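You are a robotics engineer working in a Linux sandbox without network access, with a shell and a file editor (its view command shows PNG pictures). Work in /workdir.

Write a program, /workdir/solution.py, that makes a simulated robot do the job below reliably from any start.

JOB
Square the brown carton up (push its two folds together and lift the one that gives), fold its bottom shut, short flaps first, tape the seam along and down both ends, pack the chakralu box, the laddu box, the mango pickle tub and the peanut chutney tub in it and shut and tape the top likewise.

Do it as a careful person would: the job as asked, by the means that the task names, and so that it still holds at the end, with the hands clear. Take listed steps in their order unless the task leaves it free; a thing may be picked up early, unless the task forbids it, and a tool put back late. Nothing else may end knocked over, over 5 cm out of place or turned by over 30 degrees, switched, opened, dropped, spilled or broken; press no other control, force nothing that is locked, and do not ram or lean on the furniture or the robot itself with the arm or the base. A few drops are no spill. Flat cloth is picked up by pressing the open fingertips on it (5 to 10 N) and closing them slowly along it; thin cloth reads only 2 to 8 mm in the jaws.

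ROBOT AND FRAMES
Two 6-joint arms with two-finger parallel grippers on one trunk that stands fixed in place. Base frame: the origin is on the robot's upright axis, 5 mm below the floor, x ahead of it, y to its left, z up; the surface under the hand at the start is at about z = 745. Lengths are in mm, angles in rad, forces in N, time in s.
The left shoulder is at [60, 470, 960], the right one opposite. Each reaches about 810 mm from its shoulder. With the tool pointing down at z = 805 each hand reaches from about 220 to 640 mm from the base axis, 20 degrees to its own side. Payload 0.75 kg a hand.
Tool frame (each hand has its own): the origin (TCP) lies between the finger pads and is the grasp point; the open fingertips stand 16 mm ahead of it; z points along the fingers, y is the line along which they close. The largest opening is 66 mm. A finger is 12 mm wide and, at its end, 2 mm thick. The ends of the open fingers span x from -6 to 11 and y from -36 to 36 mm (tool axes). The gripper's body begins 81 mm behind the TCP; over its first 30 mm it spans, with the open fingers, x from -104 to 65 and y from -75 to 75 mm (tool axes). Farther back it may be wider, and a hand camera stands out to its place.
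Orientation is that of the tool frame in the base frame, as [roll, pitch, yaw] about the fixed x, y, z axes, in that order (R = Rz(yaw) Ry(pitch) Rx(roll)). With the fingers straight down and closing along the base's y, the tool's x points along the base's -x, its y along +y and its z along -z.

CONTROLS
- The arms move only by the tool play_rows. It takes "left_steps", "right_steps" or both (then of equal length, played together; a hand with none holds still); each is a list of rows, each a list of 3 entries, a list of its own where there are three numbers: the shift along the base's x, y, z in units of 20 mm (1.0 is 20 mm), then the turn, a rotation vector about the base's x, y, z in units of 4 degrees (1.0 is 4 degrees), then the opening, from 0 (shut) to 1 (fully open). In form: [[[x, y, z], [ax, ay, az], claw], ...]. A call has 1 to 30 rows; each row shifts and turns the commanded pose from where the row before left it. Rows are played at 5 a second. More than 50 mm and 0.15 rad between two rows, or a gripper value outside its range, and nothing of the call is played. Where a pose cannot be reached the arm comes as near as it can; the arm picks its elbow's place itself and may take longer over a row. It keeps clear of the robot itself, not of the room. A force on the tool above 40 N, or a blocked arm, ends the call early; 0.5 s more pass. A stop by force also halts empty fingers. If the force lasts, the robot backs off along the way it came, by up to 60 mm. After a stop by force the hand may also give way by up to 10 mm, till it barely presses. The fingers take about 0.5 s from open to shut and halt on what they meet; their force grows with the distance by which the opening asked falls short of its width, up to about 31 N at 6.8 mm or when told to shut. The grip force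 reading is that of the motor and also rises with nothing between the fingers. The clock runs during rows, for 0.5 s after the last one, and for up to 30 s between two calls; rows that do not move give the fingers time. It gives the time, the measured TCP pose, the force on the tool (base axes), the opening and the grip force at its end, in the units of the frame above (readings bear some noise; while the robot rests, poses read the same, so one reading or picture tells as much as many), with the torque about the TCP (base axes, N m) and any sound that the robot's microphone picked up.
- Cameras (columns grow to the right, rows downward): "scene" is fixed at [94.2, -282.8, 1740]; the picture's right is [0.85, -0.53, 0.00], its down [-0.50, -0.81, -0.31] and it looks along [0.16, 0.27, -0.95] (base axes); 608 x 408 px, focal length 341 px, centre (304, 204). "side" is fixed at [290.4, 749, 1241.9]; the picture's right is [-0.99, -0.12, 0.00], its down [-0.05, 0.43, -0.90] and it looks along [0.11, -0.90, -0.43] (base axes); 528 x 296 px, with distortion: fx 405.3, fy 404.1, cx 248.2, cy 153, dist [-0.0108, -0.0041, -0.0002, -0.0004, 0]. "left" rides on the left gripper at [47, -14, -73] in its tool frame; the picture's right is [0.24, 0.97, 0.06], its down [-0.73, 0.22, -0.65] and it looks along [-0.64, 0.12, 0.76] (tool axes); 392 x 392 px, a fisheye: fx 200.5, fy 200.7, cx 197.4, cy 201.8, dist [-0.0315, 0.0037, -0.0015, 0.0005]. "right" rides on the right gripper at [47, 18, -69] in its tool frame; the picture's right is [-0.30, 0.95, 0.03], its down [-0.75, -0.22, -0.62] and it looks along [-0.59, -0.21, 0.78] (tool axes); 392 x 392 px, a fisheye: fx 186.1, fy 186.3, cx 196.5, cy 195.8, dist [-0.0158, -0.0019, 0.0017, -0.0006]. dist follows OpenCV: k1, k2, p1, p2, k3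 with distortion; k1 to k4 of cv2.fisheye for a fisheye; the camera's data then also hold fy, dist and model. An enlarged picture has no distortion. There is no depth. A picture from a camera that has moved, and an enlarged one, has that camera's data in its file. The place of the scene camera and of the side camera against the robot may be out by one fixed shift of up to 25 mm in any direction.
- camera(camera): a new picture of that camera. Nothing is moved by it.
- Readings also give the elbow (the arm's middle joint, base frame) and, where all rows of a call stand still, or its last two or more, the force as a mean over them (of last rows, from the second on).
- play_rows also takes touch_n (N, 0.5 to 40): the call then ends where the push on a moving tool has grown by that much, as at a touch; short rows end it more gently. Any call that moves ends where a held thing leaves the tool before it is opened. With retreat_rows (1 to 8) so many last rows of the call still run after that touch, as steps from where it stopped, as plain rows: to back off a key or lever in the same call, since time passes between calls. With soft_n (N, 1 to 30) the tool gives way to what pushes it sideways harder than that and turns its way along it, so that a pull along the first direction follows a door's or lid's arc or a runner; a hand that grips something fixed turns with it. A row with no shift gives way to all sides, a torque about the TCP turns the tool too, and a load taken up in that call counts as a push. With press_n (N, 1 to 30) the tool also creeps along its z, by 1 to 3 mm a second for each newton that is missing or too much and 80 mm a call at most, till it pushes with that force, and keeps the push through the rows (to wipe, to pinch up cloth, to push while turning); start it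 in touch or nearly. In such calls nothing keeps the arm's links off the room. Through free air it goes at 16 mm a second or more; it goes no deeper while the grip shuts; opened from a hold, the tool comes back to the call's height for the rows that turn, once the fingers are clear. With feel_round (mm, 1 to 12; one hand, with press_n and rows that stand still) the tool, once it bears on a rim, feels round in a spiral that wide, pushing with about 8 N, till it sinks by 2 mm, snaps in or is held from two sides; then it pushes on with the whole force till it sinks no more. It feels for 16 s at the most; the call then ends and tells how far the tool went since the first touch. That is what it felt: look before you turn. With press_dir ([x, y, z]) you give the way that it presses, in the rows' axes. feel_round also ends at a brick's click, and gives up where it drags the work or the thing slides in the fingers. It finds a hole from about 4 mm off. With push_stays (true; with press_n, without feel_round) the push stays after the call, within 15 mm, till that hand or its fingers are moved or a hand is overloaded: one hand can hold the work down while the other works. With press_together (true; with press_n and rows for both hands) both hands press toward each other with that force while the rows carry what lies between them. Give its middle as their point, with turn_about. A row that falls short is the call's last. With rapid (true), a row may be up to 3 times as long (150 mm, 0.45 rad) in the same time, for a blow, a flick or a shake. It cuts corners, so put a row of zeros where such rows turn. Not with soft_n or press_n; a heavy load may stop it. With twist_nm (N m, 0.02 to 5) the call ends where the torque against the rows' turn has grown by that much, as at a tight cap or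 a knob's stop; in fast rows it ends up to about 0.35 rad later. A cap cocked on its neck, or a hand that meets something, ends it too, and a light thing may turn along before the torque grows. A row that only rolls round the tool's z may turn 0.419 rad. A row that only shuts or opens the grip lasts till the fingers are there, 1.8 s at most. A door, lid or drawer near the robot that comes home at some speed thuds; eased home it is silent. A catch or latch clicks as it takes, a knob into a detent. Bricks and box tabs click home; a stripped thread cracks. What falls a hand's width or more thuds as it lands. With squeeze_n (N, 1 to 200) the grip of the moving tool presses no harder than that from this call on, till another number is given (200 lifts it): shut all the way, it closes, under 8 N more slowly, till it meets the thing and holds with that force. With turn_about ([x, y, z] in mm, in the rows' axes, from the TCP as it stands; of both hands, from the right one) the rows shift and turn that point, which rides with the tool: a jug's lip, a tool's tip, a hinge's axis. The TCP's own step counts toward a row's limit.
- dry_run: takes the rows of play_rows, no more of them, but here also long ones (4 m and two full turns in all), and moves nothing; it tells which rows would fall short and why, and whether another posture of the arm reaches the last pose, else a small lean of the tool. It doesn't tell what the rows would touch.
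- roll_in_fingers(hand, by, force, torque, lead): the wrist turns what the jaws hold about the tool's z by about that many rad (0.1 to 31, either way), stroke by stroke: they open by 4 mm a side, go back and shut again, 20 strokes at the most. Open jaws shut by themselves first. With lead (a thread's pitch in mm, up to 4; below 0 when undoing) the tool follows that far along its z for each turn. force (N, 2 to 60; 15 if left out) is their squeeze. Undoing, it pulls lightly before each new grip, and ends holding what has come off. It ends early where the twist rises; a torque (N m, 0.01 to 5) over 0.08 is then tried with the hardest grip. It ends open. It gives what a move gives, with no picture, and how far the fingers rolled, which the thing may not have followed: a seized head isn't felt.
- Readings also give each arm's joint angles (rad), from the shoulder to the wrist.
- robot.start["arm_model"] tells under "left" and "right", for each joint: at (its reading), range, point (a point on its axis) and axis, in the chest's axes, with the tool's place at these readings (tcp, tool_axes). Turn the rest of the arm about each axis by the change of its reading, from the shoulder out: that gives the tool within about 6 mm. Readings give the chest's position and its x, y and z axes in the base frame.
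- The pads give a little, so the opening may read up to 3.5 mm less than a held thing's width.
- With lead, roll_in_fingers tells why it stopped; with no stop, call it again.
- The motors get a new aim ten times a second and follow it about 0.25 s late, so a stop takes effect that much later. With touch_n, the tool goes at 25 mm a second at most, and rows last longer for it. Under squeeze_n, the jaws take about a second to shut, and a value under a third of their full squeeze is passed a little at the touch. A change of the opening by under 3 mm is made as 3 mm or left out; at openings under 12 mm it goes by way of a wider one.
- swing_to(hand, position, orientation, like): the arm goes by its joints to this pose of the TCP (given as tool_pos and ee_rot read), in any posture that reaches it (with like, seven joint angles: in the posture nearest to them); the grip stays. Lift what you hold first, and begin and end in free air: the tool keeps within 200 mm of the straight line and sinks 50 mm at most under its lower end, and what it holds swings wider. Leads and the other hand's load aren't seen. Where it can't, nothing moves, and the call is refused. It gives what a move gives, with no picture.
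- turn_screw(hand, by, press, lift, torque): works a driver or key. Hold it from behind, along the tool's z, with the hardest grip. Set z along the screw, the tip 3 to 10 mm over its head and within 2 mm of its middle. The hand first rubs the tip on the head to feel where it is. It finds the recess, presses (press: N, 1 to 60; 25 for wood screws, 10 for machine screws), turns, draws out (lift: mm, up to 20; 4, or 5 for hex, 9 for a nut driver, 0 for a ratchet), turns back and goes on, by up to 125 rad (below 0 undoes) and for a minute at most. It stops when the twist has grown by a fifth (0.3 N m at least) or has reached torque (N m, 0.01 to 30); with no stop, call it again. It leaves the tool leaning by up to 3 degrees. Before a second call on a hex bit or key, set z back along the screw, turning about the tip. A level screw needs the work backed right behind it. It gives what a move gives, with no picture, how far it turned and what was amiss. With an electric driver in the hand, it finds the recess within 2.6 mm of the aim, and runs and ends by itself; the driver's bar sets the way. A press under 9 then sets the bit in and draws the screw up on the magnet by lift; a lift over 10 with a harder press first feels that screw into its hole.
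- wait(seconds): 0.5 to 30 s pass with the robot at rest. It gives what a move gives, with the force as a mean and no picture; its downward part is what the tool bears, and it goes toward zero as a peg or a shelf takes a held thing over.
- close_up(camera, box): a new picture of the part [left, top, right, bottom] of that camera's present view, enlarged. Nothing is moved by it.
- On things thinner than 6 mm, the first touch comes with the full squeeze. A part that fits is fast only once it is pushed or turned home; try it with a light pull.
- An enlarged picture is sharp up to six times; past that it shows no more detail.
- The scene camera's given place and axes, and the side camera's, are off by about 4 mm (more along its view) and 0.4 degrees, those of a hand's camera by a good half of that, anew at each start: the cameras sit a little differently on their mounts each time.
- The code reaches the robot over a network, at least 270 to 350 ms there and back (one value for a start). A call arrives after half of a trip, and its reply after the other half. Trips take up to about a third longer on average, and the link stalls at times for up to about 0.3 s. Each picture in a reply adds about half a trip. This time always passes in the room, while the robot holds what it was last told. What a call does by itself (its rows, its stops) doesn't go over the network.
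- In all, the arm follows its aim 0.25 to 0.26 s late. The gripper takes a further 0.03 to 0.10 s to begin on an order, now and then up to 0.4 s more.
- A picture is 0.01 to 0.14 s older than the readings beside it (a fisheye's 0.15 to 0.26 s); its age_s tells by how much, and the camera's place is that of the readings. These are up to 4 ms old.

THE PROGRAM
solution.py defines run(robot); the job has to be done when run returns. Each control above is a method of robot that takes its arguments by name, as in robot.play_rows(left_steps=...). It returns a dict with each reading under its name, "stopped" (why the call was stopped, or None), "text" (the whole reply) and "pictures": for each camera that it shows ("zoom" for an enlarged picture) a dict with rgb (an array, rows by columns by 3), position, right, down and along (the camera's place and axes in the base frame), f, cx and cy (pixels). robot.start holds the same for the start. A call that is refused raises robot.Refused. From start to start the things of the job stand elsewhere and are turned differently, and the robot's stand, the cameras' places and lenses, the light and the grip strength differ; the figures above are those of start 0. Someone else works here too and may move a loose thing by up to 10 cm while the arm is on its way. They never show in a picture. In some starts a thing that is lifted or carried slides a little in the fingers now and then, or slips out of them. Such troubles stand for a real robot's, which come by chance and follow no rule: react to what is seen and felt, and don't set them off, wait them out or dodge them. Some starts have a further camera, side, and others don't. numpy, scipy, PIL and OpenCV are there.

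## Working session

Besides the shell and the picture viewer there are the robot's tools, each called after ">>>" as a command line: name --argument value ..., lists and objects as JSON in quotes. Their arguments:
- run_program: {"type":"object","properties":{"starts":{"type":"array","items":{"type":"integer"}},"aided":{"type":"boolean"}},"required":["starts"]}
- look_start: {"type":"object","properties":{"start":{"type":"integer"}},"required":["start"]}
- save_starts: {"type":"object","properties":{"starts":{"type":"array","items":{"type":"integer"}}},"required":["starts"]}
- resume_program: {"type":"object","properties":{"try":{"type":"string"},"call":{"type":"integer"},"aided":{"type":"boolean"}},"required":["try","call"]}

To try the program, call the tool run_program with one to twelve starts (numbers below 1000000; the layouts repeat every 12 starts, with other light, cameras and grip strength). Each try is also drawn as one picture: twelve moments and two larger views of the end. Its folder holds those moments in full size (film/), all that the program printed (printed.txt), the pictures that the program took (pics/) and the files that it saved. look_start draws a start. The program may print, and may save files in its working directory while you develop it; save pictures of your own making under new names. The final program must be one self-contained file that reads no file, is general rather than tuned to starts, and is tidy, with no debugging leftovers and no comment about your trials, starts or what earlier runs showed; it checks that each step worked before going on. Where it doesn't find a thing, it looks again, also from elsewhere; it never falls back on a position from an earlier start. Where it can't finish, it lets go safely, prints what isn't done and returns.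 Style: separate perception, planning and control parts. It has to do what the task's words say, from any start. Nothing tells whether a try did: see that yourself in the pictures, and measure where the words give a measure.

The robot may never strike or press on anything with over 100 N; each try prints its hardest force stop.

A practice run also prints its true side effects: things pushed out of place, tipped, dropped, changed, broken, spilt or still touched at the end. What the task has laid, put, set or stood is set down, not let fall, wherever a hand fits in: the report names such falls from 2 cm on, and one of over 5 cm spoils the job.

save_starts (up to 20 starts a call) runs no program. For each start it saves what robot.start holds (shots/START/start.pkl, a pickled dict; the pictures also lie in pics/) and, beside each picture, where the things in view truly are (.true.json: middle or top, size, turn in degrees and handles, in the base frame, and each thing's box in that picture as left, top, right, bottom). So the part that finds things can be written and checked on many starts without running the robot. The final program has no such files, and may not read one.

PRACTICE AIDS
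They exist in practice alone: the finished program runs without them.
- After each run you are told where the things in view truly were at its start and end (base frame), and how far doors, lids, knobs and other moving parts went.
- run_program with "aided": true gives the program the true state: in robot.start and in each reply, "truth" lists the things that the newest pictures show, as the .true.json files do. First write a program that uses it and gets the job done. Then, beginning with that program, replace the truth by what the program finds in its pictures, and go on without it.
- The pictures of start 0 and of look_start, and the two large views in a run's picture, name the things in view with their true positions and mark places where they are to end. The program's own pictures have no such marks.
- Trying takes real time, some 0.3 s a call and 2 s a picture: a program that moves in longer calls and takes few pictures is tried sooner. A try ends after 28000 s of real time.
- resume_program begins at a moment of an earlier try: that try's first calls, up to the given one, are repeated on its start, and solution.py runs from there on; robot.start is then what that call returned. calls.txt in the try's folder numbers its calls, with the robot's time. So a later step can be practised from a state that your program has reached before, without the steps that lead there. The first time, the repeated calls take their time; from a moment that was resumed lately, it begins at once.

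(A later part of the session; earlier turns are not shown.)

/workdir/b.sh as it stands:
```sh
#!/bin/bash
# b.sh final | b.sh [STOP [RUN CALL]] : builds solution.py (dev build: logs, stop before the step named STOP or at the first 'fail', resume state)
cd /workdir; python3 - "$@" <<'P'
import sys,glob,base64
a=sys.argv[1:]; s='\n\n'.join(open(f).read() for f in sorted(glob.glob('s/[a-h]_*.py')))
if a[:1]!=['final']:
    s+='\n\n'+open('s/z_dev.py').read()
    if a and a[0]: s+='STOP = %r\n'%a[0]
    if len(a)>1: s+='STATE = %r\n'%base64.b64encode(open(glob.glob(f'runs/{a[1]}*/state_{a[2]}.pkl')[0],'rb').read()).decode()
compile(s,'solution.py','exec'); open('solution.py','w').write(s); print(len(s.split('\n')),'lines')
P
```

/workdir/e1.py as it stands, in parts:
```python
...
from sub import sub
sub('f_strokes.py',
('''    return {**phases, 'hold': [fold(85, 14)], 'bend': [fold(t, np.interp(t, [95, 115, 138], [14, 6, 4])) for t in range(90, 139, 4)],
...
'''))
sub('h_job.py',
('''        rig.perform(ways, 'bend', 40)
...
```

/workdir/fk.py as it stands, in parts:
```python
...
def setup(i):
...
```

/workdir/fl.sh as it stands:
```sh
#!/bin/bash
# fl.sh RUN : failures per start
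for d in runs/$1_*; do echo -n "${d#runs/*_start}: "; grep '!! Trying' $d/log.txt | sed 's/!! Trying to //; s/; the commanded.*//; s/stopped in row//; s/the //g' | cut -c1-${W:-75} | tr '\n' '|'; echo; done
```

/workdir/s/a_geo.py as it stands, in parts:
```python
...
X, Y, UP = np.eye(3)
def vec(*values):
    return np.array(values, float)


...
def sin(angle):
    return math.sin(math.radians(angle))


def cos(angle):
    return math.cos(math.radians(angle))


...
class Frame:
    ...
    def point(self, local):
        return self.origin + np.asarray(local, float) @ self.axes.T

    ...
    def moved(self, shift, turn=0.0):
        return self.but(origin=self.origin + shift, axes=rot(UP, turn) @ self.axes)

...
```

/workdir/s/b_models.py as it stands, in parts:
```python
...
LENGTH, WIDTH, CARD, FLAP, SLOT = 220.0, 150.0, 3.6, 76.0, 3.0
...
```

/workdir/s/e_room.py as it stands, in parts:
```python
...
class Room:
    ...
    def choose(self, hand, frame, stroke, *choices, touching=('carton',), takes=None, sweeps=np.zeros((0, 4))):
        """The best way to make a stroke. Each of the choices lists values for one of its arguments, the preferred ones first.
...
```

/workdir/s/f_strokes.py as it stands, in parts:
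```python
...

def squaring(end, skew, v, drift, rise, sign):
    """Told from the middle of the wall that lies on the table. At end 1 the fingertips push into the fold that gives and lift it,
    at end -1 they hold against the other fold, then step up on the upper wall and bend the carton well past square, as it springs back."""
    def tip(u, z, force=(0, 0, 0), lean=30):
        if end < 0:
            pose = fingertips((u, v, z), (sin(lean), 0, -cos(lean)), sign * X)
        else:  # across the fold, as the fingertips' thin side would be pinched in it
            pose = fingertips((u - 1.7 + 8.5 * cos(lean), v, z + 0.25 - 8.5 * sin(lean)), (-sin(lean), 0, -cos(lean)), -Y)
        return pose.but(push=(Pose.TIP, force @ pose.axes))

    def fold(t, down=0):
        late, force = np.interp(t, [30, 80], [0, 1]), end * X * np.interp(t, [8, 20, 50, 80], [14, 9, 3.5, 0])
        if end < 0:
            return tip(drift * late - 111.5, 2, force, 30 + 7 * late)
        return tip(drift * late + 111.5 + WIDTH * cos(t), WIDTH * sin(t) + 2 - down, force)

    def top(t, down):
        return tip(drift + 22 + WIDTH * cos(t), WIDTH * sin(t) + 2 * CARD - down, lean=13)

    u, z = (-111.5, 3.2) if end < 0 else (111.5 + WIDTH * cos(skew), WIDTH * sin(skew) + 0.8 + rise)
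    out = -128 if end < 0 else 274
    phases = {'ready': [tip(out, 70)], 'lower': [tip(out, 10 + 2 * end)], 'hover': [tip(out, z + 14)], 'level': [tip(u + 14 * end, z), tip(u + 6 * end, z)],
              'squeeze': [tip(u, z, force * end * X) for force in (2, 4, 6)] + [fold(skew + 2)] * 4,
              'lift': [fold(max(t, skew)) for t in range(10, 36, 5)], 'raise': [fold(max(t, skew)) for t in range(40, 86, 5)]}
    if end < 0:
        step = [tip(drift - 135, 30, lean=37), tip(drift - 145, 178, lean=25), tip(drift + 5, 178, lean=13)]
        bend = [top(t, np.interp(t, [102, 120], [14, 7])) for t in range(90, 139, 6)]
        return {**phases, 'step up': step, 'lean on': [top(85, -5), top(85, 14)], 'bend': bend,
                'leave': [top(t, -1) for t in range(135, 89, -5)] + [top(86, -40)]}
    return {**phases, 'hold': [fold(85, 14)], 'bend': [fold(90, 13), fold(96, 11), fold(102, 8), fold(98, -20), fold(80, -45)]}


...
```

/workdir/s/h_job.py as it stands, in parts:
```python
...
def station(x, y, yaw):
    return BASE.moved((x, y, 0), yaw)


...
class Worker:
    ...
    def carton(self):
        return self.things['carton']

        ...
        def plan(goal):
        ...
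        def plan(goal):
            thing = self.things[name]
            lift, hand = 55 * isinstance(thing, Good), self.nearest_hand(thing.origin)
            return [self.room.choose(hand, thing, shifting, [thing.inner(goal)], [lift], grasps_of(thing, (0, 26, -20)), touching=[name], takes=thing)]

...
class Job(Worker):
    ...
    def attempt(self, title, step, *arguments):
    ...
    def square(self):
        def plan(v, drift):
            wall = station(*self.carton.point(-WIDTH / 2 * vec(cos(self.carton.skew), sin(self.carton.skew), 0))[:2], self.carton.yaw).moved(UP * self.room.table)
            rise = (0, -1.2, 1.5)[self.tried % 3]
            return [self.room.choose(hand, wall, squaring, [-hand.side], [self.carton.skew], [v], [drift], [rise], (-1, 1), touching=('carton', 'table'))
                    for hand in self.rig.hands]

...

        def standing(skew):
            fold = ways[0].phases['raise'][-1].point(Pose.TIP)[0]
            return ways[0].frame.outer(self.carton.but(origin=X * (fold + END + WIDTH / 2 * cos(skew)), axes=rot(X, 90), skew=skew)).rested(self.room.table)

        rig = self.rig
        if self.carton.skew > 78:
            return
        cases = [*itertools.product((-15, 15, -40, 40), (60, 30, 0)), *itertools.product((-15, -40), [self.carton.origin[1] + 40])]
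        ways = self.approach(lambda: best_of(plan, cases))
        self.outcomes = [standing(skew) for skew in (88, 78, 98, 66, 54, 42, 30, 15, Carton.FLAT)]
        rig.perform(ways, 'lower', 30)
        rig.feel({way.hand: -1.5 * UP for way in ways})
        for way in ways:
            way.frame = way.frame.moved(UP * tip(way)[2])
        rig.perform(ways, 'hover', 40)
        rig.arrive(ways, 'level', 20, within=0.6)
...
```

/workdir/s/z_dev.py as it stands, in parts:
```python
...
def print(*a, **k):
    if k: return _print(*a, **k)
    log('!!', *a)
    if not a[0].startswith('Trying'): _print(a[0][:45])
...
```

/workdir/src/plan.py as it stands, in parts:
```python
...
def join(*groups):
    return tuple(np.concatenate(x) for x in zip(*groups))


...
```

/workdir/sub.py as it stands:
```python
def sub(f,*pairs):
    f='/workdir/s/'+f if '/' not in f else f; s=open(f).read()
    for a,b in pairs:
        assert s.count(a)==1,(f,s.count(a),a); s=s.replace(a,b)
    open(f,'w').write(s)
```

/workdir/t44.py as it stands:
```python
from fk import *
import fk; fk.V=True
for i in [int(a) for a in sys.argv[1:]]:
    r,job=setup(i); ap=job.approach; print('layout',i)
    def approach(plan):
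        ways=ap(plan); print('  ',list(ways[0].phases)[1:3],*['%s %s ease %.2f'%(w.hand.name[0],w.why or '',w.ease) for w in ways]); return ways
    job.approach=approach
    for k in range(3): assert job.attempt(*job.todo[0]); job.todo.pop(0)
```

```bash
cd /workdir && cat > t45.py <<'E'
from fk import *
for i in [int(a) for a in sys.argv[1:]]:
    r,job=setup(i)
    for k in range(2): assert job.attempt(*job.todo[0]); job.todo.pop(0)
    c=job.carton; wall=station(*c.point(-WIDTH/2*vec(cos(c.skew),sin(c.skew),0))[:2],c.yaw).moved(UP*job.room.table); print('layout',i,wall.origin[:2].round(),round(c.yaw))
    for v in(-15,15,40):
        out=[]
        for d in(60,30,0,-40,-80):
            o=[]
            for h in job.rig.hands:
                try: w=job.room.choose(h,wall,squaring,[-h.side],[2],[v],[d],[0],(-1,1),touching=('carton','table')); o.append('%.0f(%.2f%s)'%(w.merit,w.ease,''.join(b[0] for b in w.blockers)))
                except NoRoom: o.append('--')
            out.append('%d: %s'%(d,'/'.join(o)))
        print('  v',v,*out)
E
(python3 t45.py 0 1 3 > /tmp/a.txt 2>&1 & python3 t45.py 4 5 6 > /tmp/b.txt 2>&1; wait); cat /tmp/a.txt /tmp/b.txt
```

```text
layout 0 [362. -12.] -93
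  v -15 60: --/12(0.35p) 30: --/12(0.35p) 0: 8(0.17l)/12(0.35p) -40: 12(0.35l)/12(0.35p) -80: 12(0.35l)/12(0.35p)
  v 15 60: --/12(0.35p) 30: --/12(0.35p) 0: --/12(0.35p) -40: 11(0.31)/12(0.35p) -80: 12(0.35l)/12(0.35p)
  v 40 60: --/12(0.35p) 30: --/12(0.35p) 0: --/12(0.35p) -40: 13(0.14)/12(0.35p) -80: 19(0.35)/12(0.35p)
layout 1 [414.  67.] -104
  v -15 60: 7(0.15l)/19(0.34) 30: 12(0.33l)/19(0.34) 0: 12(0.35l)/19(0.34) -40: 12(0.35l)/19(0.34) -80: 12(0.35l)/19(0.34)
  v 15 60: --/12(0.35p) 30: 9(0.08)/12(0.35p) 0: 18(0.27)/12(0.35p) -40: 19(0.35)/12(0.35p) -80: 19(0.35)/12(0.35p)
  v 40 60: --/12(0.35p) 30: --/12(0.35p) 0: 9(0.08)/12(0.35p) -40: 10(0.11)/12(0.35p) -80: 11(0.35)/12(0.33p)
layout 3 [403. -88.] -111
  v -15 60: --/-4(0.35ml) 30: --/-4(0.35ml) 0: --/-4(0.35ml) -40: --/-4(0.34ml) -80: --/-5(0.29ml)
  v 15 60: --/12(0.35l) 30: --/12(0.35l) 0: --/12(0.35l) -40: --/12(0.35l) -80: --/11(0.32l)
  v 40 60: --/12(0.35l) 30: --/12(0.35l) 0: --/12(0.35l) -40: --/12(0.35l) -80: --/12(0.35l)
layout 4 [389.  53.] -73
  v -15 60: --/13(0.35) 30: 11(0.28c)/13(0.35) 0: 11(0.28c)/13(0.35) -40: 11(0.28c)/13(0.35) -80: 11(0.28c)/13(0.35)
  v 15 60: --/19(0.35) 30: 11(0.17)/19(0.35) 0: 11(0.32l)/19(0.35) -40: 11(0.32)/19(0.35) -80: 11(0.32l)/18(0.24)
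  v 40 60: --/19(0.35) 30: -0(0.05l)/19(0.35) 0: 12(0.34l)/19(0.35) -40: 12(0.35l)/17(0.21) -80: 12(0.35l)/--
layout 5 [466.  83.] -81
  v -15 60: --/9(0.35) 30: -2(0.03c)/9(0.35) 0: 11(0.27c)/8(0.32) -40: 12(0.35c)/6(0.09) -80: 12(0.35c)/--
  v 15 60: --/18(0.32) 30: --/17(0.19) 0: 1(0.07c)/5(0.02) -40: 12(0.35c)/-- -80: 12(0.35c)/--
  v 40 60: --/8(0.06) 30: --/-- 0: --/-- -40: 11(0.22c)/-- -80: 12(0.35c)/--
layout 6 [452.  68.] -113
  v -15 60: --/11(0.23m) 30: 5(0.12c)/11(0.23m) 0: 11(0.22c)/11(0.23m) -40: 12(0.33c)/11(0.23m) -80: 11(0.31c)/11(0.23m)
  v 15 60: --/11(0.26m) 30: --/11(0.26m) 0: --/11(0.26m) -40: 3(0.10c)/11(0.26m) -80: 8(0.16c)/11(0.26m)
  v 40 60: --/11(0.30m) 30: --/11(0.30m) 0: --/11(0.30m) -40: --/11(0.30m) -80: --/9(0.18m)
```

```bash
cd /workdir && python3 - <<'E'
import sys; sys.path.insert(0,'/workdir')
from sub import sub
sub('f_strokes.py',
('def squaring(end, skew, v, drift, rise, sign):','def squaring(end, skew, slant, v, drift, rise, sign):'),
('2 * CARD - down, lean=13)','2 * CARD - down, lean=slant)'),('tip(drift + 5, 178, lean=13)','tip(drift + 5, 178, lean=slant)'),
('fold(102, 8), fold(98, -20), fold(80, -45)]','fold(102, 8), fold(108, 5), fold(104, -20), fold(85, -45)]'))
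sub('h_job.py',("def plan(v, drift):","def plan(slant, v, drift):"),
("""[self.carton.skew], [v], [drift], [rise], (-1, 1), touching=('carton', 'table'))
                    for hand in self.rig.hands]""","""[self.carton.skew], [slant], [v], [drift], [rise], (-1, 1),
                                     touching=('carton', 'table')) for hand in self.rig.hands]"""),
("cases = [*itertools.product((-15, 15, -40, 40), (60, 30, 0)), *itertools.product((-15, -40), [self.carton.origin[1] + 40])]",
 "cases = list(itertools.product((13, 30), (-15, 15, -40, 40), (30, 0, 60, -20)))"))
E
(python3 t44.py 0 1 2 3 4 5 > /tmp/a.txt 2>&1 & python3 t44.py 6 7 8 9 10 11 > /tmp/b.txt 2>&1; wait); cat /tmp/a.txt /tmp/b.txt | sed "s/\['over', 'reach'\].*/ASIDE/" | tr -d '\n' | sed 's/layout/\nlayout/g; s/  */ /g' | cut -c1-200
```

```text
layout 0 ASIDE ASIDE ['lower', 'hover'] l ease 0.17 r ease 0.35 arms step up 24.0 arms lean on 10.0 arms bend 155.0 arms leave 16.0
layout 1 ASIDE ['lower', 'hover'] l ease 0.33 r ease 0.34 arms step up 24.0 arms lean on 10.0 arms bend 155.0 arms leave 16.0
layout 2 ASIDE ['lower', 'hover'] l ease 0.30 r ease 0.35 arms step up 24.0 arms lean on 10.0 arms bend 155.0 arms leave 16.0
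layout 3Trying to square the carton up: the left hand has no room or reach for squaring[].Traceback (most recent call last): File "/workdir/t44.py", line 8, in <module> for k in range(3): assert job.a
layout 6 ASIDE ASIDE ASIDE ['lower', 'hover'] l ease 0.12 r ease 0.23 arms step up 24.0 arms lean on 10.0 arms bend 155.0 arms leave 16.0
layout 7 ASIDE ['lower', 'hover'] l ease 0.35 r ease 0.35 arms step up 24.0 arms lean on 10.0 arms bend 155.0 arms leave 16.0
layout 8 ASIDE ['lower', 'hover'] l {'chakralu': 7} ease 0.18 r ease 0.35 arms step up 24.0 arms lean on 10.0 arms bend 155.0 arms leave 16.0
layout 9 ASIDE ['lower', 'hover'] l ease 0.35 r ease 0.35 arms step up 24.0 arms lean on 10.0 arms bend 155.0 arms leave 16.0
layout 10 ASIDE ['lower', 'hover'] l {'chakralu': 7} ease 0.19 r ease 0.35 arms step up 59.0 arms lean on 36.0 arms bend 190.0 arms leave 40.0
layout 11 ASIDE ASIDE ['lower', 'hover'] l ease 0.17 r ease 0.35 arms step up 24.0 arms lean on 10.0 arms bend 155.0 arms leave 16.0
```

```bash
cd /workdir && python3 - <<'E'
import sys; sys.path.insert(0,'/workdir')
from sub import sub
sub('f_strokes.py',
('''    def top(t, down):
        return tip(drift + 22 + WIDTH * cos(t), WIDTH * sin(t) + 2 * CARD - down, lean=slant)''',
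'''    def top(t, down):
        return tip(drift + 22 + WIDTH * cos(t), WIDTH * sin(t) + 2 * CARD - down, lean=slant).moved(-(v + 30) * Y)'''),
('tip(drift + 5, 178, lean=slant)','top(87, -18)'),('tip(drift - 145, 178, lean=25)','tip(drift - 145, 178, lean=30)'))
sub('h_job.py',("itertools.product((13, 30), (-15","itertools.product((13, 44), (-15"))
E
sed -i "s/print('  ',list(ways\[0\].phases)\[1:3\],/print('  ',list(ways[0].phases)[1:3],*([ways[0].phases['lean on'][0].point(Pose.TIP).round(),ways[0].phases['lean on'][0].axes[0,2].round(2)] if 'lean on' in ways[0].phases else []),/" t44.py
(python3 t44.py 0 1 2 3 4 5 > /tmp/a.txt 2>&1 & python3 t44.py 6 7 8 9 10 11 > /tmp/b.txt 2>&1; wait); cat /tmp/a.txt /tmp/b.txt | sed "s/\['over', 'reach'\].*/ASIDE/; s/\['lower', 'hover'\]//" | tr -d '\n' | sed 's/layout/\nlayout/g; s/  */ /g' | cut -c1-200
```

```text
layout 0 ASIDE ASIDE [ 35. -30. 162.] 0.22 l ease 0.26 r ease 0.35 arms step up 0.0 arms lean on 11.0 arms bend 155.0 arms leave 16.0
layout 1 ASIDE [ 65. -30. 162.] 0.22 l ease 0.35 r ease 0.34 arms step up 0.0 arms lean on 11.0 arms bend 155.0 arms leave 16.0
layout 2 ASIDE [ 65. -30. 162.] 0.22 l ease 0.13 r ease 0.35 arms step up 0.0 arms lean on 11.0 arms bend 155.0 arms leave 16.0
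layout 3 ASIDE [ 35. -30. 162.] 0.69 l ease 0.14 r ease 0.35 arms step up 65.0 arms lean on 66.0 arms bend 220.0 arms leave 70.0
layout 4 ASIDE [ 65. -30. 162.] 0.22 l ease 0.28 r {'tape': 8} ease 0.35 arms step up 0.0 arms lean on 11.0 arms bend 155.0 arms leave 16.0
layout 5 ASIDE [ 65. -30. 162.] 0.22 l ease 0.10 r ease 0.12 arms step up 5.0 arms lean on 14.0 arms bend 157.0 arms leave 19.0
layout 6 ASIDE ASIDE ASIDE [ 65. -30. 162.] 0.22 l ease 0.23 r ease 0.23 arms step up 0.0 arms lean on 11.0 arms bend 155.0 arms leave 16.0
layout 7 ASIDE [ 65. -30. 162.] 0.22 l ease 0.35 r ease 0.35 arms step up 0.0 arms lean on 11.0 arms bend 155.0 arms leave 16.0
layout 8 ASIDE [ 65. -30. 162.] 0.22 l {'chakralu': 7} ease 0.27 r ease 0.35 arms step up 0.0 arms lean on 11.0 arms bend 155.0 arms leave 16.0
layout 9 ASIDE [ 65. -30. 162.] 0.22 l ease 0.35 r ease 0.35 arms step up 0.0 arms lean on 11.0 arms bend 155.0 arms leave 16.0
layout 10 ASIDE [ 65. -30. 162.] 0.69 l {'chakralu': 7} ease 0.35 r ease 0.35 arms step up 64.0 arms lean on 64.0 arms bend 219.0 arms leave 68.0
layout 11 ASIDE ASIDE [ 35. -30. 162.] 0.22 l ease 0.25 r ease 0.35 arms step up 0.0 arms lean on 11.0 arms bend 155.0 arms leave 16.0
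```

```bash
cd /workdir && sed -i 's/top(87, -18)/top(91, -18)/' s/f_strokes.py && ./b.sh 'fail|fold the'
```

```text
2198 lines
```

>>> run_program --starts '[72,74,75,77,82,71]' --aided true

```text
start 72: the program ran to its end; ended at 451 s after 208 calls; force stops 0; side effects: none; picture: runs/104_start72/film.png
truly, at the start (base frame, mm): chakralu box middle [543.0, 200.0, 763.0], turned 178.0 degrees; brown carton inside top [317.0, -10.0, 824.0], turned -93.0 degrees; laddu box middle [318.0, 220.0, 762.0], turned -150.0 degrees; mango pickle tub middle [238.0, -368.0, 765.0], turned -81.0 degrees; peanut chutney tub middle [361.0, -332.0, 765.0], turned -88.0 degrees; brown carton right wall middle [353.0, -197.0, 749.0], turned to 2.0 degrees (shut 90.0, open 0.0); brown carton back wall middle [355.0, -162.0, 756.0], turned to 178.0 degrees (shut 90.0, open 0.0); brown carton left bottom flap middle [279.0, 27.0, 753.0], turned to 0.0 degrees (shut 90.0, open 0.0); brown carton right bottom flap middle [268.0, -193.0, 749.0], turned to -0.0 degrees (shut 90.0, open 0.0); brown carton back bottom flap middle [266.0, -157.0, 756.0], turned to 0.0 degrees (shut 90.0, open 0.0); brown carton right top flap middle [438.0, -201.0, 749.0], turned to -0.0 degrees (shut 90.0, open 0.0); brown carton back top flap middle [443.0, -166.0, 756.0], turned to 0.0 degrees (shut 90.0, open 0.0); brown carton left wall middle [363.0, 23.0, 753.0], turned to 2.0 degrees (shut 90.0, open 0.0); brown carton front bottom flap middle [273.0, -8.0, 747.0], turned to 0.0 degrees (shut 90.0, open 0.0); brown carton left top flap middle [448.0, 19.0, 753.0], turned to 0.0 degrees (shut 90.0, open 0.0); brown carton front top flap middle [451.0, -16.0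, 747.0], turned to 0.0 degrees (shut 90.0, open 0.0)
truly, at the end (base frame, mm): brown carton middle [359.0, -18.0, 747.0], turned -93.0 degrees; chakralu box middle [543.0, 200.0, 763.0], turned 178.0 degrees; brown carton inside top [315.0, -16.0, 824.0], turned -93.0 degrees; laddu box middle [317.0, 281.0, 762.0], turned -150.0 degrees; mango pickle tub middle [238.0, -368.0, 765.0], turned -81.0 degrees; peanut chutney tub middle [394.0, -384.0, 765.0], turned -88.0 degrees; red tape gun middle [429.0, -516.0, 774.0], turned -39.0 degrees
truly, parts that move: brown carton right wall turns from 90 (shut) to 0 (open) degrees: 2 at the start, 2 to 135 on the way, 89.5 at the end; brown carton back wall turns from 90 (shut) to 0 (open) degrees: 178 at the start, 45 to 178 on the way, 90.5 at the end; brown carton left bottom flap turns from 90 (shut) to 0 (open) degrees: 0 at the start, 0 to 0 on the way, 0 at the end; brown carton right bottom flap turns from 90 (shut) to 0 (open) degrees: -0 at the start, -0 to -0 on the way, 0 at the end; brown carton back bottom flap turns from 90 (shut) to 0 (open) degrees: 0 at the start, 0 to 0 on the way, 0 at the end; brown carton right top flap turns from 90 (shut) to 0 (open) degrees: -0 at the start, -0 to -0 on the way, 0 at the end; brown carton back top flap turns from 90 (shut) to 0 (open) degrees: 0 at the start, 0 to 0 on the way, 0 at the end; brown carton left wall turns from 90 (shut) to 0 (open) degrees: 2 at the start, 2 to 135 on the way, 89.5 at the end

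start 74: the program ran to its end; ended at 409 s after 185 calls; force stops 0; side effects: none; picture: runs/104_start74/film.png
truly, at the start (base frame, mm): brown carton middle [437.0, 61.0, 743.0], turned -82.0 degrees; chakralu box middle [386.0, 256.0, 759.0], turned -31.0 degrees; brown carton inside top [393.0, 54.0, 819.0], turned -82.0 degrees; laddu box middle [482.0, 213.0, 758.0], turned 0.0 degrees; mango pickle tub middle [313.0, -324.0, 760.0], turned -91.0 degrees; peanut chutney tub middle [239.0, -401.0, 760.0], turned -112.0 degrees; brown carton left bottom flap middle [348.0, 83.0, 749.0], turned to 0.0 degrees (shut 90.0, open 0.0); brown carton front bottom flap middle [349.0, 48.0, 743.0], turned to 0.0 degrees (shut 90.0, open 0.0); brown carton left wall middle [432.0, 95.0, 749.0], turned to 2.0 degrees (shut 90.0, open 0.0); brown carton left top flap middle [516.0, 108.0, 749.0], turned to 0.0 degrees (shut 90.0, open 0.0); brown carton back bottom flap middle [371.0, -101.0, 752.0], turned to 0.0 degrees (shut 90.0, open 0.0); brown carton front top flap middle [525.0, 73.0, 743.0], turned to 0.0 degrees (shut 90.0, open 0.0); brown carton back wall middle [459.0, -88.0, 752.0], turned to 178.0 degrees (shut 90.0, open 0.0); brown carton back top flap middle [547.0, -75.0, 752.0], turned to 0.0 degrees (shut 90.0, open 0.0); red tape gun middle [419.0, -451.0, 770.0], turned 74.0 degrees
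truly, at the end (base frame, mm): brown carton middle [445.0, 26.0, 743.0], turned -82.0 degrees; chakralu box middle [449.0, 360.0, 759.0], turned -31.0 degrees; brown carton inside top [401.0, 20.0, 819.0], turned -82.0 degrees; laddu box middle [482.0, 212.0, 758.0], turned 1.0 degrees; mango pickle tub middle [313.0, -324.0, 760.0], turned -91.0 degrees; peanut chutney tub middle [239.0, -401.0, 760.0], turned -112.0 degrees; red tape gun middle [419.0, -451.0, 770.0], turned 74.0 degrees
truly, parts that move: brown carton left bottom flap turns from 90 (shut) to 0 (open) degrees: 0 at the start, 0 to 0 on the way, 0 at the end; brown carton front bottom flap turns from 90 (shut) to 0 (open) degrees: 0 at the start, 0 to 0.1 on the way, 0.1 at the end; brown carton left wall turns from 90 (shut) to 0 (open) degrees: 2 at the start, 2 to 135 on the way, 89.6 at the end; brown carton left top flap turns from 90 (shut) to 0 (open) degrees: 0 at the start, 0 to 1.8 on the way, 1.3 at the end; brown carton back bottom flap turns from 90 (shut) to 0 (open) degrees: 0 at the start, 0 to 0 on the way, 0 at the end; brown carton front top flap turns from 90 (shut) to 0 (open) degrees: 0 at the start, 0 to 0 on the way, 0 at the end; brown carton back wall turns from 90 (shut) to 0 (open) degrees: 178 at the start, 45 to 178 on the way, 90.4 at the end; brown carton back top flap turns from 90 (shut) to 0 (open) degrees: 0 at the start, 0 to 0 on the way, 0 at the end

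start 75: the program ran to its end; ended at 320 s after 139 calls; force stops 0; side effects: the hand isn't clear of pc laddu; laddu box was let fall 4 cm into its place; picture: runs/104_start75/film.png
truly, at the start (base frame, mm): brown carton middle [403.0, -88.0, 738.0], turned -111.0 degrees; chakralu box middle [324.0, 263.0, 754.0], turned -19.0 degrees; brown carton inside top [361.0, -72.0, 815.0], turned -111.0 degrees; laddu box middle [302.0, -395.0, 753.0], turned -170.0 degrees; mango pickle tub middle [227.0, -347.0, 755.0], turned -100.0 degrees; peanut chutney tub middle [530.0, 184.0, 755.0], turned -77.0 degrees; brown carton back top flap middle [432.0, -260.0, 747.0], turned to 0.0 degrees (shut 90.0, open 0.0); brown carton back wall middle [349.0, -228.0, 747.0], turned to 178.0 degrees (shut 90.0, open 0.0); red tape gun middle [537.0, -444.0, 765.0], turned 44.0 degrees; brown carton back bottom flap middle [266.0, -196.0, 747.0], turned to 0.0 degrees (shut 90.0, open 0.0); brown carton front top flap middle [486.0, -120.0, 738.0], turned to 0.0 degrees (shut 90.0, open 0.0); brown carton left bottom flap middle [336.0, -25.0, 744.0], turned to 0.0 degrees (shut 90.0, open 0.0); brown carton front bottom flap middle [320.0, -56.0, 738.0], turned to 0.0 degrees (shut 90.0, open 0.0); brown carton left top flap middle [495.0, -86.0, 744.0], turned to 0.0 degrees (shut 90.0, open 0.0); brown carton left wall middle [415.0, -55.0, 744.0], turned to 2.0 degrees (shut 90.0, open 0.0); carton leaflet middle [722.0, -110.0, 869.0], turned -89.0 degrees
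truly, at the end (base frame, mm): brown carton middle [403.0, -88.0, 738.0], turned -111.0 degrees; chakralu box middle [324.0, 263.0, 754.0], turned -19.0 degrees; brown carton inside top [361.0, -72.0, 815.0], turned -111.0 degrees; laddu box middle [306.0, -486.0, 753.0], turned -170.0 degrees; mango pickle tub middle [227.0, -347.0, 755.0], turned -100.0 degrees; peanut chutney tub middle [530.0, 184.0, 755.0], turned -77.0 degrees; brown carton right wall middle [336.0, -261.0, 741.0], turned to 2.0 degrees (shut 90.0, open 0.0); red tape gun middle [537.0, -444.0, 765.0], turned 44.0 degrees; brown carton back top flap middle [432.0, -260.0, 747.0], turned to 0.0 degrees (shut 90.0, open 0.0); brown carton back wall middle [349.0, -228.0, 747.0], turned to 178.0 degrees (shut 90.0, open 0.0); brown carton right bottom flap middle [257.0, -231.0, 741.0], turned to -0.0 degrees (shut 90.0, open 0.0); brown carton back bottom flap middle [266.0, -196.0, 747.0], turned to 0.0 degrees (shut 90.0, open 0.0); brown carton front top flap middle [486.0, -120.0, 738.0], turned to 0.0 degrees (shut 90.0, open 0.0); brown carton front bottom flap middle [320.0, -56.0, 738.0], turned to 0.0 degrees (shut 90.0, open 0.0); brown carton left top flap middle [495.0, -86.0, 744.0], turned to 0.0 degrees (shut 90.0, open 0.0); brown carton left wall middle [415.0, -55.0, 744.0], turned to 2.0 degrees (shut 90.0, open 0.0)
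truly, parts that move: brown carton back top flap turns from 90 (shut) to 0 (open) degrees: 0 at the start, 0 to 0 on the way, 0 at the end; brown carton back wall turns from 90 (shut) to 0 (open) degrees: 178 at the start, 178 to 178 on the way, 178 at the end; brown carton back bottom flap turns from 90 (shut) to 0 (open) degrees: 0 at the start, 0 to 0 on the way, 0 at the end; brown carton front top flap turns from 90 (shut) to 0 (open) degrees: 0 at the start, 0 to 0 on the way, 0 at the end; brown carton left bottom flap turns from 90 (shut) to 0 (open) degrees: 0 at the start, 0 to 0 on the way, 0 at the end; brown carton front bottom flap turns from 90 (shut) to 0 (open) degrees: 0 at the start, 0 to 0 on the way, 0 at the end; brown carton left top flap turns from 90 (shut) to 0 (open) degrees: 0 at the start, 0 to 0 on the way, 0 at the end; brown carton left wall turns from 90 (shut) to 0 (open) degrees: 2 at the start, 2 to 2 on the way, 2 at the end

start 77: the program ran to its end; ended at 411 s after 191 calls; force stops 0; side effects: none; picture: runs/104_start77/film.png
truly, at the start (base frame, mm): brown carton middle [466.0, 83.0, 740.0], turned -80.0 degrees; chakralu box middle [428.0, 282.0, 758.0], turned -16.0 degrees; brown carton inside top [422.0, 76.0, 817.0], turned -80.0 degrees; laddu box middle [561.0, 305.0, 757.0], turned 19.0 degrees; mango pickle tub middle [372.0, -268.0, 757.0], turned -38.0 degrees; peanut chutney tub middle [465.0, -295.0, 757.0], turned -96.0 degrees; brown carton back bottom flap middle [404.0, -79.0, 749.0], turned to 0.0 degrees (shut 90.0, open 0.0); brown carton left wall middle [461.0, 118.0, 746.0], turned to 2.0 degrees (shut 90.0, open 0.0); brown carton left top flap middle [544.0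, 132.0, 746.0], turned to 0.0 degrees (shut 90.0, open 0.0); brown carton right bottom flap middle [413.0, -113.0, 742.0], turned to -0.0 degrees (shut 90.0, open 0.0); brown carton left bottom flap middle [377.0, 104.0, 746.0], turned to 0.0 degrees (shut 90.0, open 0.0); brown carton front bottom flap middle [379.0, 69.0, 740.0], turned to 0.0 degrees (shut 90.0, open 0.0); brown carton front top flap middle [554.0, 98.0, 740.0], turned to 0.0 degrees (shut 90.0, open 0.0); brown carton back wall middle [491.0, -65.0, 749.0], turned to 178.0 degrees (shut 90.0, open 0.0); brown carton right wall middle [497.0, -99.0, 742.0], turned to 2.0 degrees (shut 90.0, open 0.0); brown carton back top flap middle [579.0, -50.0, 749.0], turned to 0.0 degrees (shut 90.0, open 0.0)
truly, at the end (base frame, mm): brown carton middle [479.0, 48.0, 740.0], turned -80.0 degrees; chakralu box middle [431.0, 373.0, 758.0], turned -16.0 degrees; brown carton inside top [435.0, 40.0, 817.0], turned -80.0 degrees; laddu box middle [561.0, 305.0, 757.0], turned 19.0 degrees; mango pickle tub middle [372.0, -268.0, 757.0], turned -38.0 degrees; peanut chutney tub middle [465.0, -295.0, 757.0], turned -96.0 degrees
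truly, parts that move: brown carton back bottom flap turns from 90 (shut) to 0 (open) degrees: 0 at the start, 0 to 0 on the way, 0 at the end; brown carton left wall turns from 90 (shut) to 0 (open) degrees: 2 at the start, 2 to 135 on the way, 89.2 at the end; brown carton left top flap turns from 90 (shut) to 0 (open) degrees: 0 at the start, 0 to 0 on the way, 0 at the end; brown carton right bottom flap turns from 90 (shut) to 0 (open) degrees: -0 at the start, -0 to -0 on the way, 0 at the end; brown carton left bottom flap turns from 90 (shut) to 0 (open) degrees: 0 at the start, 0 to 0 on the way, 0 at the end; brown carton front bottom flap turns from 90 (shut) to 0 (open) degrees: 0 at the start, 0 to 0.2 on the way, 0.2 at the end; brown carton front top flap turns from 90 (shut) to 0 (open) degrees: 0 at the start, 0 to 0 on the way, 0 at the end; brown carton back wall turns from 90 (shut) to 0 (open) degrees: 178 at the start, 45 to 178 on the way, 90.8 at the end

start 82: the program ran to its end; ended at 413 s after 194 calls; force stops 0; side effects: none; picture: runs/104_start82/film.png
truly, at the start (base frame, mm): brown carton middle [431.0, -4.0, 739.0], turned -82.0 degrees; chakralu box middle [413.0, 253.0, 756.0], turned 13.0 degrees; brown carton inside top [387.0, -10.0, 816.0], turned -82.0 degrees; laddu box middle [531.0, 275.0, 755.0], turned 45.0 degrees; mango pickle tub middle [351.0, -387.0, 757.0], turned -74.0 degrees; peanut chutney tub middle [430.0, -307.0, 757.0], turned -84.0 degrees; brown carton back bottom flap middle [365.0, -165.0, 748.0], turned to 0.0 degrees (shut 90.0, open 0.0); brown carton back wall middle [453.0, -152.0, 748.0], turned to 178.0 degrees (shut 90.0, open 0.0); brown carton left bottom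 flap middle [342.0, 18.0, 746.0], turned to 0.0 degrees (shut 90.0, open 0.0); brown carton left wall middle [426.0, 31.0, 746.0], turned to 2.0 degrees (shut 90.0, open 0.0); brown carton back top flap middle [541.0, -139.0, 748.0], turned to 0.0 degrees (shut 90.0, open 0.0); brown carton front bottom flap middle [343.0, -17.0, 739.0], turned to 0.0 degrees (shut 90.0, open 0.0); brown carton left top flap middle [510.0, 43.0, 746.0], turned to 0.0 degrees (shut 90.0, open 0.0); brown carton front top flap middle [519.0, 9.0, 739.0], turned to 0.0 degrees (shut 90.0, open 0.0)
truly, at the end (base frame, mm): brown carton middle [438.0, -32.0, 739.0], turned -81.0 degrees; chakralu box middle [413.0, 253.0, 756.0], turned 13.0 degrees; brown carton inside top [394.0, -39.0, 816.0], turned -81.0 degrees; laddu box middle [531.0, 275.0, 755.0], turned 45.0 degrees; mango pickle tub middle [351.0, -387.0, 757.0], turned -74.0 degrees; peanut chutney tub middle [536.0, -367.0, 757.0], turned -84.0 degrees
truly, parts that move: brown carton back bottom flap turns from 90 (shut) to 0 (open) degrees: 0 at the start, 0 to 0 on the way, 0 at the end; brown carton back wall turns from 90 (shut) to 0 (open) degrees: 178 at the start, 45 to 178 on the way, 90.5 at the end; brown carton left bottom flap turns from 90 (shut) to 0 (open) degrees: 0 at the start, 0 to 0 on the way, 0 at the end; brown carton left wall turns from 90 (shut) to 0 (open) degrees: 2 at the start, 2 to 135 on the way, 89.5 at the end; brown carton back top flap turns from 90 (shut) to 0 (open) degrees: 0 at the start, 0 to 0 on the way, 0 at the end; brown carton front bottom flap turns from 90 (shut) to 0 (open) degrees: 0 at the start, 0 to 0.1 on the way, 0.1 at the end; brown carton left top flap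 turns from 90 (shut) to 0 (open) degrees: 0 at the start, 0 to 0 on the way, 0 at the end; brown carton front top flap turns from 90 (shut) to 0 (open) degrees: 0 at the start, 0 to 0 on the way, 0 at the end

start 71: the program ran to its end; ended at 472 s after 218 calls; force stops 0; side effects: none; picture: runs/104_start71/film.png
truly, at the start (base frame, mm): brown carton middle [446.0, 51.0, 744.0], turned -79.0 degrees; chakralu box middle [569.0, 262.0, 762.0], turned -157.0 degrees; brown carton inside top [402.0, 43.0, 820.0], turned -79.0 degrees; laddu box middle [435.0, 315.0, 760.0], turned -155.0 degrees; mango pickle tub middle [531.0, -264.0, 761.0], turned -56.0 degrees; peanut chutney tub middle [350.0, -313.0, 761.0], turned -83.0 degrees; brown carton back bottom flap middle [386.0, -113.0, 753.0], turned to 0.0 degrees (shut 90.0, open 0.0); brown carton back wall middle [474.0, -96.0, 753.0], turned to 178.0 degrees (shut 90.0, open 0.0); brown carton back top flap middle [561.0, -80.0, 753.0], turned to 0.0 degrees (shut 90.0, open 0.0); brown carton front bottom flap middle [359.0, 35.0, 744.0], turned to 0.0 degrees (shut 90.0, open 0.0); brown carton left bottom flap middle [356.0, 70.0, 750.0], turned to 0.0 degrees (shut 90.0, open 0.0); brown carton left wall middle [440.0, 85.0, 750.0], turned to 2.0 degrees (shut 90.0, open 0.0); brown carton front top flap middle [533.0, 67.0, 744.0], turned to 0.0 degrees (shut 90.0, open 0.0); brown carton left top flap middle [523.0, 101.0, 750.0], turned to 0.0 degrees (shut 90.0, open 0.0); red tape gun middle [482.0, -432.0, 771.0], turned -3.0 degrees
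truly, at the end (base frame, mm): brown carton middle [445.0, 45.0, 744.0], turned -80.0 degrees; chakralu box middle [569.0, 262.0, 762.0], turned -158.0 degrees; brown carton inside top [401.0, 38.0, 820.0], turned -80.0 degrees; laddu box middle [463.0, 332.0, 760.0], turned -155.0 degrees; mango pickle tub middle [612.0, -309.0, 761.0], turned -56.0 degrees; peanut chutney tub middle [350.0, -313.0, 761.0], turned -83.0 degrees; red tape gun middle [482.0, -432.0, 771.0], turned -3.0 degrees
truly, parts that move: brown carton back bottom flap turns from 90 (shut) to 0 (open) degrees: 0 at the start, 0 to 0 on the way, 0 at the end; brown carton back wall turns from 90 (shut) to 0 (open) degrees: 178 at the start, 45 to 178 on the way, 90.7 at the end; brown carton back top flap turns from 90 (shut) to 0 (open) degrees: 0 at the start, 0 to 0 on the way, 0 at the end; brown carton front bottom flap turns from 90 (shut) to 0 (open) degrees: 0 at the start, 0 to 0.3 on the way, 0.3 at the end; brown carton left bottom flap turns from 90 (shut) to 0 (open) degrees: 0 at the start, 0 to 0 on the way, 0 at the end; brown carton left wall turns from 90 (shut) to 0 (open) degrees: 2 at the start, 2 to 135 on the way, 89.3 at the end; brown carton front top flap turns from 90 (shut) to 0 (open) degrees: 0 at the start, 0 to 0.1 on the way, 0.1 at the end; brown carton left top flap turns from 90 (shut) to 0 (open) degrees: 0 at the start, 0 to 1.9 on the way, 1.3 at the end
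```

```bash
cd /workdir; ./fl.sh 104; for s in 71 72 74 77 82; do echo "$s "; grep -E " (hold|step up|lean on|bend) " runs/104_start$s/log.txt | head -4 | sed -E 's/^#[0-9]+ +//; s/\[[-0-9, ]*\]$//; s/ 90 tip//; s/ +/ /g'; done; tail -12 runs/104_start75/log.txt | cut -c1-200
```

```text
71: 
72: 
74: 
75: #139 square carton up:  12 (right hand): held thing left tool|
77: 
82: 
71 
hold r [-3.1 1. 15.3] F20 w0 | c [447. 44. 821.] -79 -1 sk 87 
step up l [-0.8 0.5 -0.5] F19 w0 | c [448. 45. 820.] -79 0 sk 87 
lean on l [ 3.1 1.8 13. ] F22 w0 | c [448. 44. 820.] -79 0 sk 86 
bend l [ 7.8 1.4 12.3] F17 w0 r [-0.2 -1.6 -0.8] F17 w0 | c [437. 103. 799.] -79 1 sk 135 
72 
hold r [-4.4 3.6 15.6] F28 w0 | c [359. -17. 824.] -93 -0 sk 87 
step up l [-2.3 -0.5 0.4] F17 w0 | c [360. -16. 824.] -93 -0 sk 87 
lean on l [ 0.5 0.9 13.1] F21 w0 | c [360. -17. 824.] -93 -0 sk 87 
bend l [ 5.9 0.5 12.6] F14 w0 r [-0.4 0.9 -0.2] F12 w0 | c [363. 43. 803.] -93 2 sk 135 
74 
hold r [-3. 2.1 15.3] F18 w0 | c [445. 25. 820.] -81 -0 sk 87 
step up l [-0.7 0.8 0.3] F20 w0 | c [446. 25. 820.] -81 0 sk 87 
lean on l [ 2.7 1.1 13.3] F24 w0 | c [446. 24. 819.] -81 0 sk 86 
bend l [ 7.4 1.1 12.7] F16 w0 r [-0.9 0. 1.4] F16 w0 | c [438. 82. 799.] -81 1 sk 135 
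77 
hold r [-2.3 3. 14.9] F18 w0 | c [476. 48. 818.] -80 -1 sk 86 
step up l [-1.5 -4.4 -3.1] F20 w0 | c [477. 48. 816.] -80 -0 sk 86 
lean on l [ 5.1 -1.7 12.9] F24 w0 | c [477. 46. 816.] -80 -0 sk 84 
bend l [ 9. -0.9 12.7] F15 w0 r [-0.2 -2.1 0.5] F15 w0 | c [470. 105. 796.] -79 1 sk 135 
82 
hold r [-2.5 3.9 14.9] F19 w0 | c [439. -40. 816.] -81 -0 sk 86 
step up l [-1.1 -0.7 0.3] F15 w0 | c [439. -40. 816.] -81 -0 sk 86 
lean on l [ 1.4 1.2 13.6] F11 w0 | c [439. -40. 816.] -81 -0 sk 85 
bend l [ 6.6 -0.1 12.4] F11 w0 r [0.7 1.1 1.4] F13 w0 | c [430. 19. 794.] -81 0 sk 135 
#127   see peanut [534.6 183.  757. ] -57.5 | err [ 4.6 -1.   2. ] -0.0 tilt 0 [69, 69] r40
#127 == square the carton up t 265.4 wall 250 cpu 28
#129  at ['over', 'reach', 'lift'] r  0.35
#131   see laddu [ 303.3 -394.8  754.9] 10.0 | err [1.3 0.2 1.9] -0.0 tilt 0 [78, 78] r20
#132      over r [-0.9 -0.5 -0.4] F7 w66
#134   see laddu [ 303.3 -394.7  754.9] 10.1 | err [1.3 0.3 1.9] 0.1 tilt 0 [78, 78] r20
#135      reach r [-0.7 -0.7  0.6] F6 w66
#138      lift r [ 0.6 -0.1  0.2] F9 w47
#139 play_rows stopped in row 12 (right hand): the held thing left the tool; the commanded pose is now the measured one
#139      carry r [ 0.4 -1.  20.6] F2 w23
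#139 !! Trying to square the carton up: stopped in row 12 (right hand): the held thing left the tool; the commanded pose is now the measured one.
#139 == end t 320.1 wall 267
```

```bash
cd /workdir && sed -n '1,150p' s/c_vision.py
```

```text
# ==================================================================== perception

class View(Frame):
    """A picture, with its camera's place and lens, and with what is known to stand in its way."""
    HUES = {'brown': (30, 26, 0.2), 'warm': (14, 30, 0.44), 'red': (2, 20, 0.35),
            'blue': (222, 30, 0.25), 'green': (135, 45, 0.25), 'yellow': (49, 14, 0.42)}

    def __init__(self, picture, grey=1.0):
        left, _, right = np.linalg.svd(np.column_stack([picture['right'], picture['down'], picture['along']]))
        super().__init__(picture['position'], left @ right)
        self.rgb = np.float32(picture['rgb'] / grey)
        self.size = vec(*self.rgb.shape[1::-1])
        self.focal, self.centre = vec(picture['f'], picture.get('fy', picture['f'])), vec(picture['cx'], picture['cy'])
        self.fisheye = np.r_[picture['dist'][::-1], 1.0] if picture.get('model') == 'fisheye' else None
        self.balls, self.screens, self.maps = np.zeros((0, 4)), [], {}

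    def project(self, points):
        d = self.local(points)
        if self.fisheye is None:
            return d[..., :2] / np.maximum(d[..., 2:], 1e-3) * self.focal + self.centre
        angle = np.arctan2(np.hypot(d[..., :1], d[..., 1:2]), d[..., 2:])
        return unit(d[..., :2]) * angle * np.polyval(self.fisheye, angle ** 2) * self.focal + self.centre

    @staticmethod
    def sample(image, pixels):
        """The image's values at rows of pixels."""
        parts = np.array_split(np.float32(pixels - 0.5), 1 + len(pixels) // 30000)
        return np.concatenate([cv2.remap(image, part, None, cv2.INTER_LINEAR, borderMode=cv2.BORDER_REPLICATE) for part in parts])

    def sees(self, points):
        """Which of the points lie in the picture with nothing before them."""
        pixels, rays = self.project(points), points - self.origin
        seen = ((pixels > 4) & (pixels < self.size - 4)).all(-1) & (unit(rays) @ self.axes[:, 2] > 0.55)
        centres = self.balls[:, :3] - self.origin
        along = np.clip(unit(rays) @ centres.T, 0, np.linalg.norm(rays, axis=-1, keepdims=True))
        off = (centres ** 2).sum(1) - along * (2 * unit(rays) @ centres.T - along)
        seen &= (off > (self.balls[:, 3] + 4) ** 2)[:, np.linalg.norm(centres, axis=1) > self.balls[:, 3] + 10].all(-1)
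        for screen in self.screens:
            seen &= screen.hit(self.origin, rays) > 1
        return seen

    def grey(self, points):
        """The colour of the table: that of the bluer part of what is seen at these points."""
        colours = self.sample(self.rgb, self.project(points[None, self.sees(points)]))[0] + 1
        warmth = colours[:, 0] / colours[:, 2]
        return np.median(colours[warmth <= np.percentile(warmth, 40)], axis=0)

    def likeness(self, thing):
        """How surely each pixel has the thing's colour, from 0 to 1."""
        key = colour, shade = thing.colour, thing.shade
        if key not in self.maps:
            hue, saturation, value = cv2.split(cv2.cvtColor(cv2.GaussianBlur(self.rgb, (0, 0), 0.8), cv2.COLOR_RGB2HSV))
            if colour == 'white':
                like = np.clip((value * (1 - saturation) - 1) / (0.5 * shade) - 0.6, 0, 1)
            else:
                middle, span, least = self.HUES[colour]
                strength = saturation * value / (value + 0.05) - least * shade
                like = np.clip((span - np.abs(wrap(hue - middle))) / 8 + 0.5, 0, 1) * np.clip(strength / 0.16 + 0.5, 0, 1)
            self.maps[key] = cv2.morphologyEx(np.float32(like), cv2.MORPH_CLOSE, np.ones((5, 5)))
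        return self.maps[key]

    def outline(self, shape, marks):
        """Those of the marks that stand against the background, their places and the way out of the shape at each."""
        number, axis = marks[:, :2].astype(int).T
        points = shape.at(marks)
        out = unit(np.cross(points - self.origin, shape.axes[number, :, axis]))
        out *= np.sign(((points - shape.centres[number]) * out).sum(1))[:, None]
        for gap in (0.1, 3, 8):
            free = np.isinf(shape.hit(self.origin, points + out * gap - self.origin))
            marks, points, out = marks[free], points[free], out[free]
        return marks, points, out

    def edges(self, thing, marks, radius):
        """Seeks the thing's outline within so many pixels of where it should be."""
        shape = thing.shape()
        marks, points, out = self.outline(shape, marks)
        seen = self.sees(points)
        marks, points, out = marks[seen], points[seen], out[seen]
        pixels = self.project(points)
        if not seen.any():
            return Edges(marks, pixels, pixels, 0)
        along = unit(self.project(points + shape.axes[marks[:, 0].astype(int), :, marks[:, 1].astype(int)]) - pixels)
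        across = along[:, ::-1] * (-1, 1)
        across *= np.sign(((self.project(points + out) - pixels) * across).sum(1))[:, None]

        def profile(image, steps):
            line = pixels[:, None] + across[:, None] * steps[:, None]
            return sum(self.sample(image, line + k * along[:, None]) for k in (-1, 0, 1)) / 3

        steps = np.arange(-radius - 3.0, radius + 3.1)
        like = profile(self.likeness(thing), steps)
        fall = sum(like[:, 3 - k:len(steps) - 3 - k] - like[:, 3 + k:len(steps) - 3 + k] for k in (1, 2, 3)) / 3
        pixels = pixels + across * steps[3 + fall.argmax(1), None]
        for _ in range(2):
            colours = profile(self.rgb, np.linspace(-3, 3, 13))
            tint = colours - colours.mean(-1, keepdims=True)
            tint -= tint[:, -2:].mean(1, keepdims=True)
            inside = tint[:, :2].mean(1, keepdims=True)
            share = np.clip((tint * inside).sum(-1) / ((inside ** 2).sum(-1) + 1e-6), 0, 1)
            pixels = pixels + across * np.clip((share.mean(1, keepdims=True) - 0.5) * 6.5, -1, 1)
        found = fall.max(1) > 0.35
        return Edges(marks[found], pixels[found], across[found], len(found))

    def misfit(self, shape, edges):
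        """How many pixels the shape's outline lies outside each edge that was found for it."""
        return ((self.project(shape.at(edges.marks)) - edges.pixels) * edges.across).sum(1)


Edges = collections.namedtuple('Edges', 'marks pixels across sought')


def search(view, guesses, reach):
    """Slides each of the guesses so far about the table, and gives the one with the most contrast along its outline."""
    like, grain = view.likeness(guesses[0]), guesses[0].grain
    count = int(reach / grain)
    grid = np.mgrid[-count:count + 1, -count:count + 1, :1].reshape(3, -1).T * grain
    grid = grid[np.linalg.norm(grid, axis=1) <= reach]
    for screen in view.screens:
        grid = grid[(screen.distance(guesses[0].origin + grid) > 10) | ~grid.any(1)]
    best = -1.0, None
    for guess in guesses:
        shape = guess.shape()
        _, points, out = view.outline(shape, shape.marks(2.5 * grain))
        inside, outside = points - 0.9 * grain * out, points + 0.9 * grain * out
        shifts = grid
        for stride, keep in ((1 + len(points) // 14, 400), (1, 1)):
            within, without = (view.sample(like, view.project(shifts[:, None] + ring[::stride])) for ring in (inside, outside))
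            contrast = (within * (1.2 - without)).mean(1)
            shifts = shifts[np.argsort(-contrast)[:keep]]
        if contrast.max() > best[0]:
            best = contrast.max(), guess.moved(shifts[0])
    return best[1]


def fit(build, spread, radii=(8, 4, 3)):
    """Finds the numbers for which build gives a thing and views of it that agree; spread is how large each may well be.
    Gives the numbers and, for each view, how many marks of the outline were found in their place and how many were sought."""
    spread, x = np.asarray(spread, float), np.zeros(len(spread))
    thing, views = build(x)
    marks = thing.shape().marks(thing.grain)
    for radius in radii:
        edges = [view.edges(thing, marks, radius) for view in views]

        def misfits(values):
            trial, seen_from = build(values * spread)
            shape = trial.shape()
            return [view.misfit(shape, found) for view, found in zip(seen_from, edges)]

        def residuals(values):
            misfit = np.concatenate(misfits(values)) * 5 / radius
```

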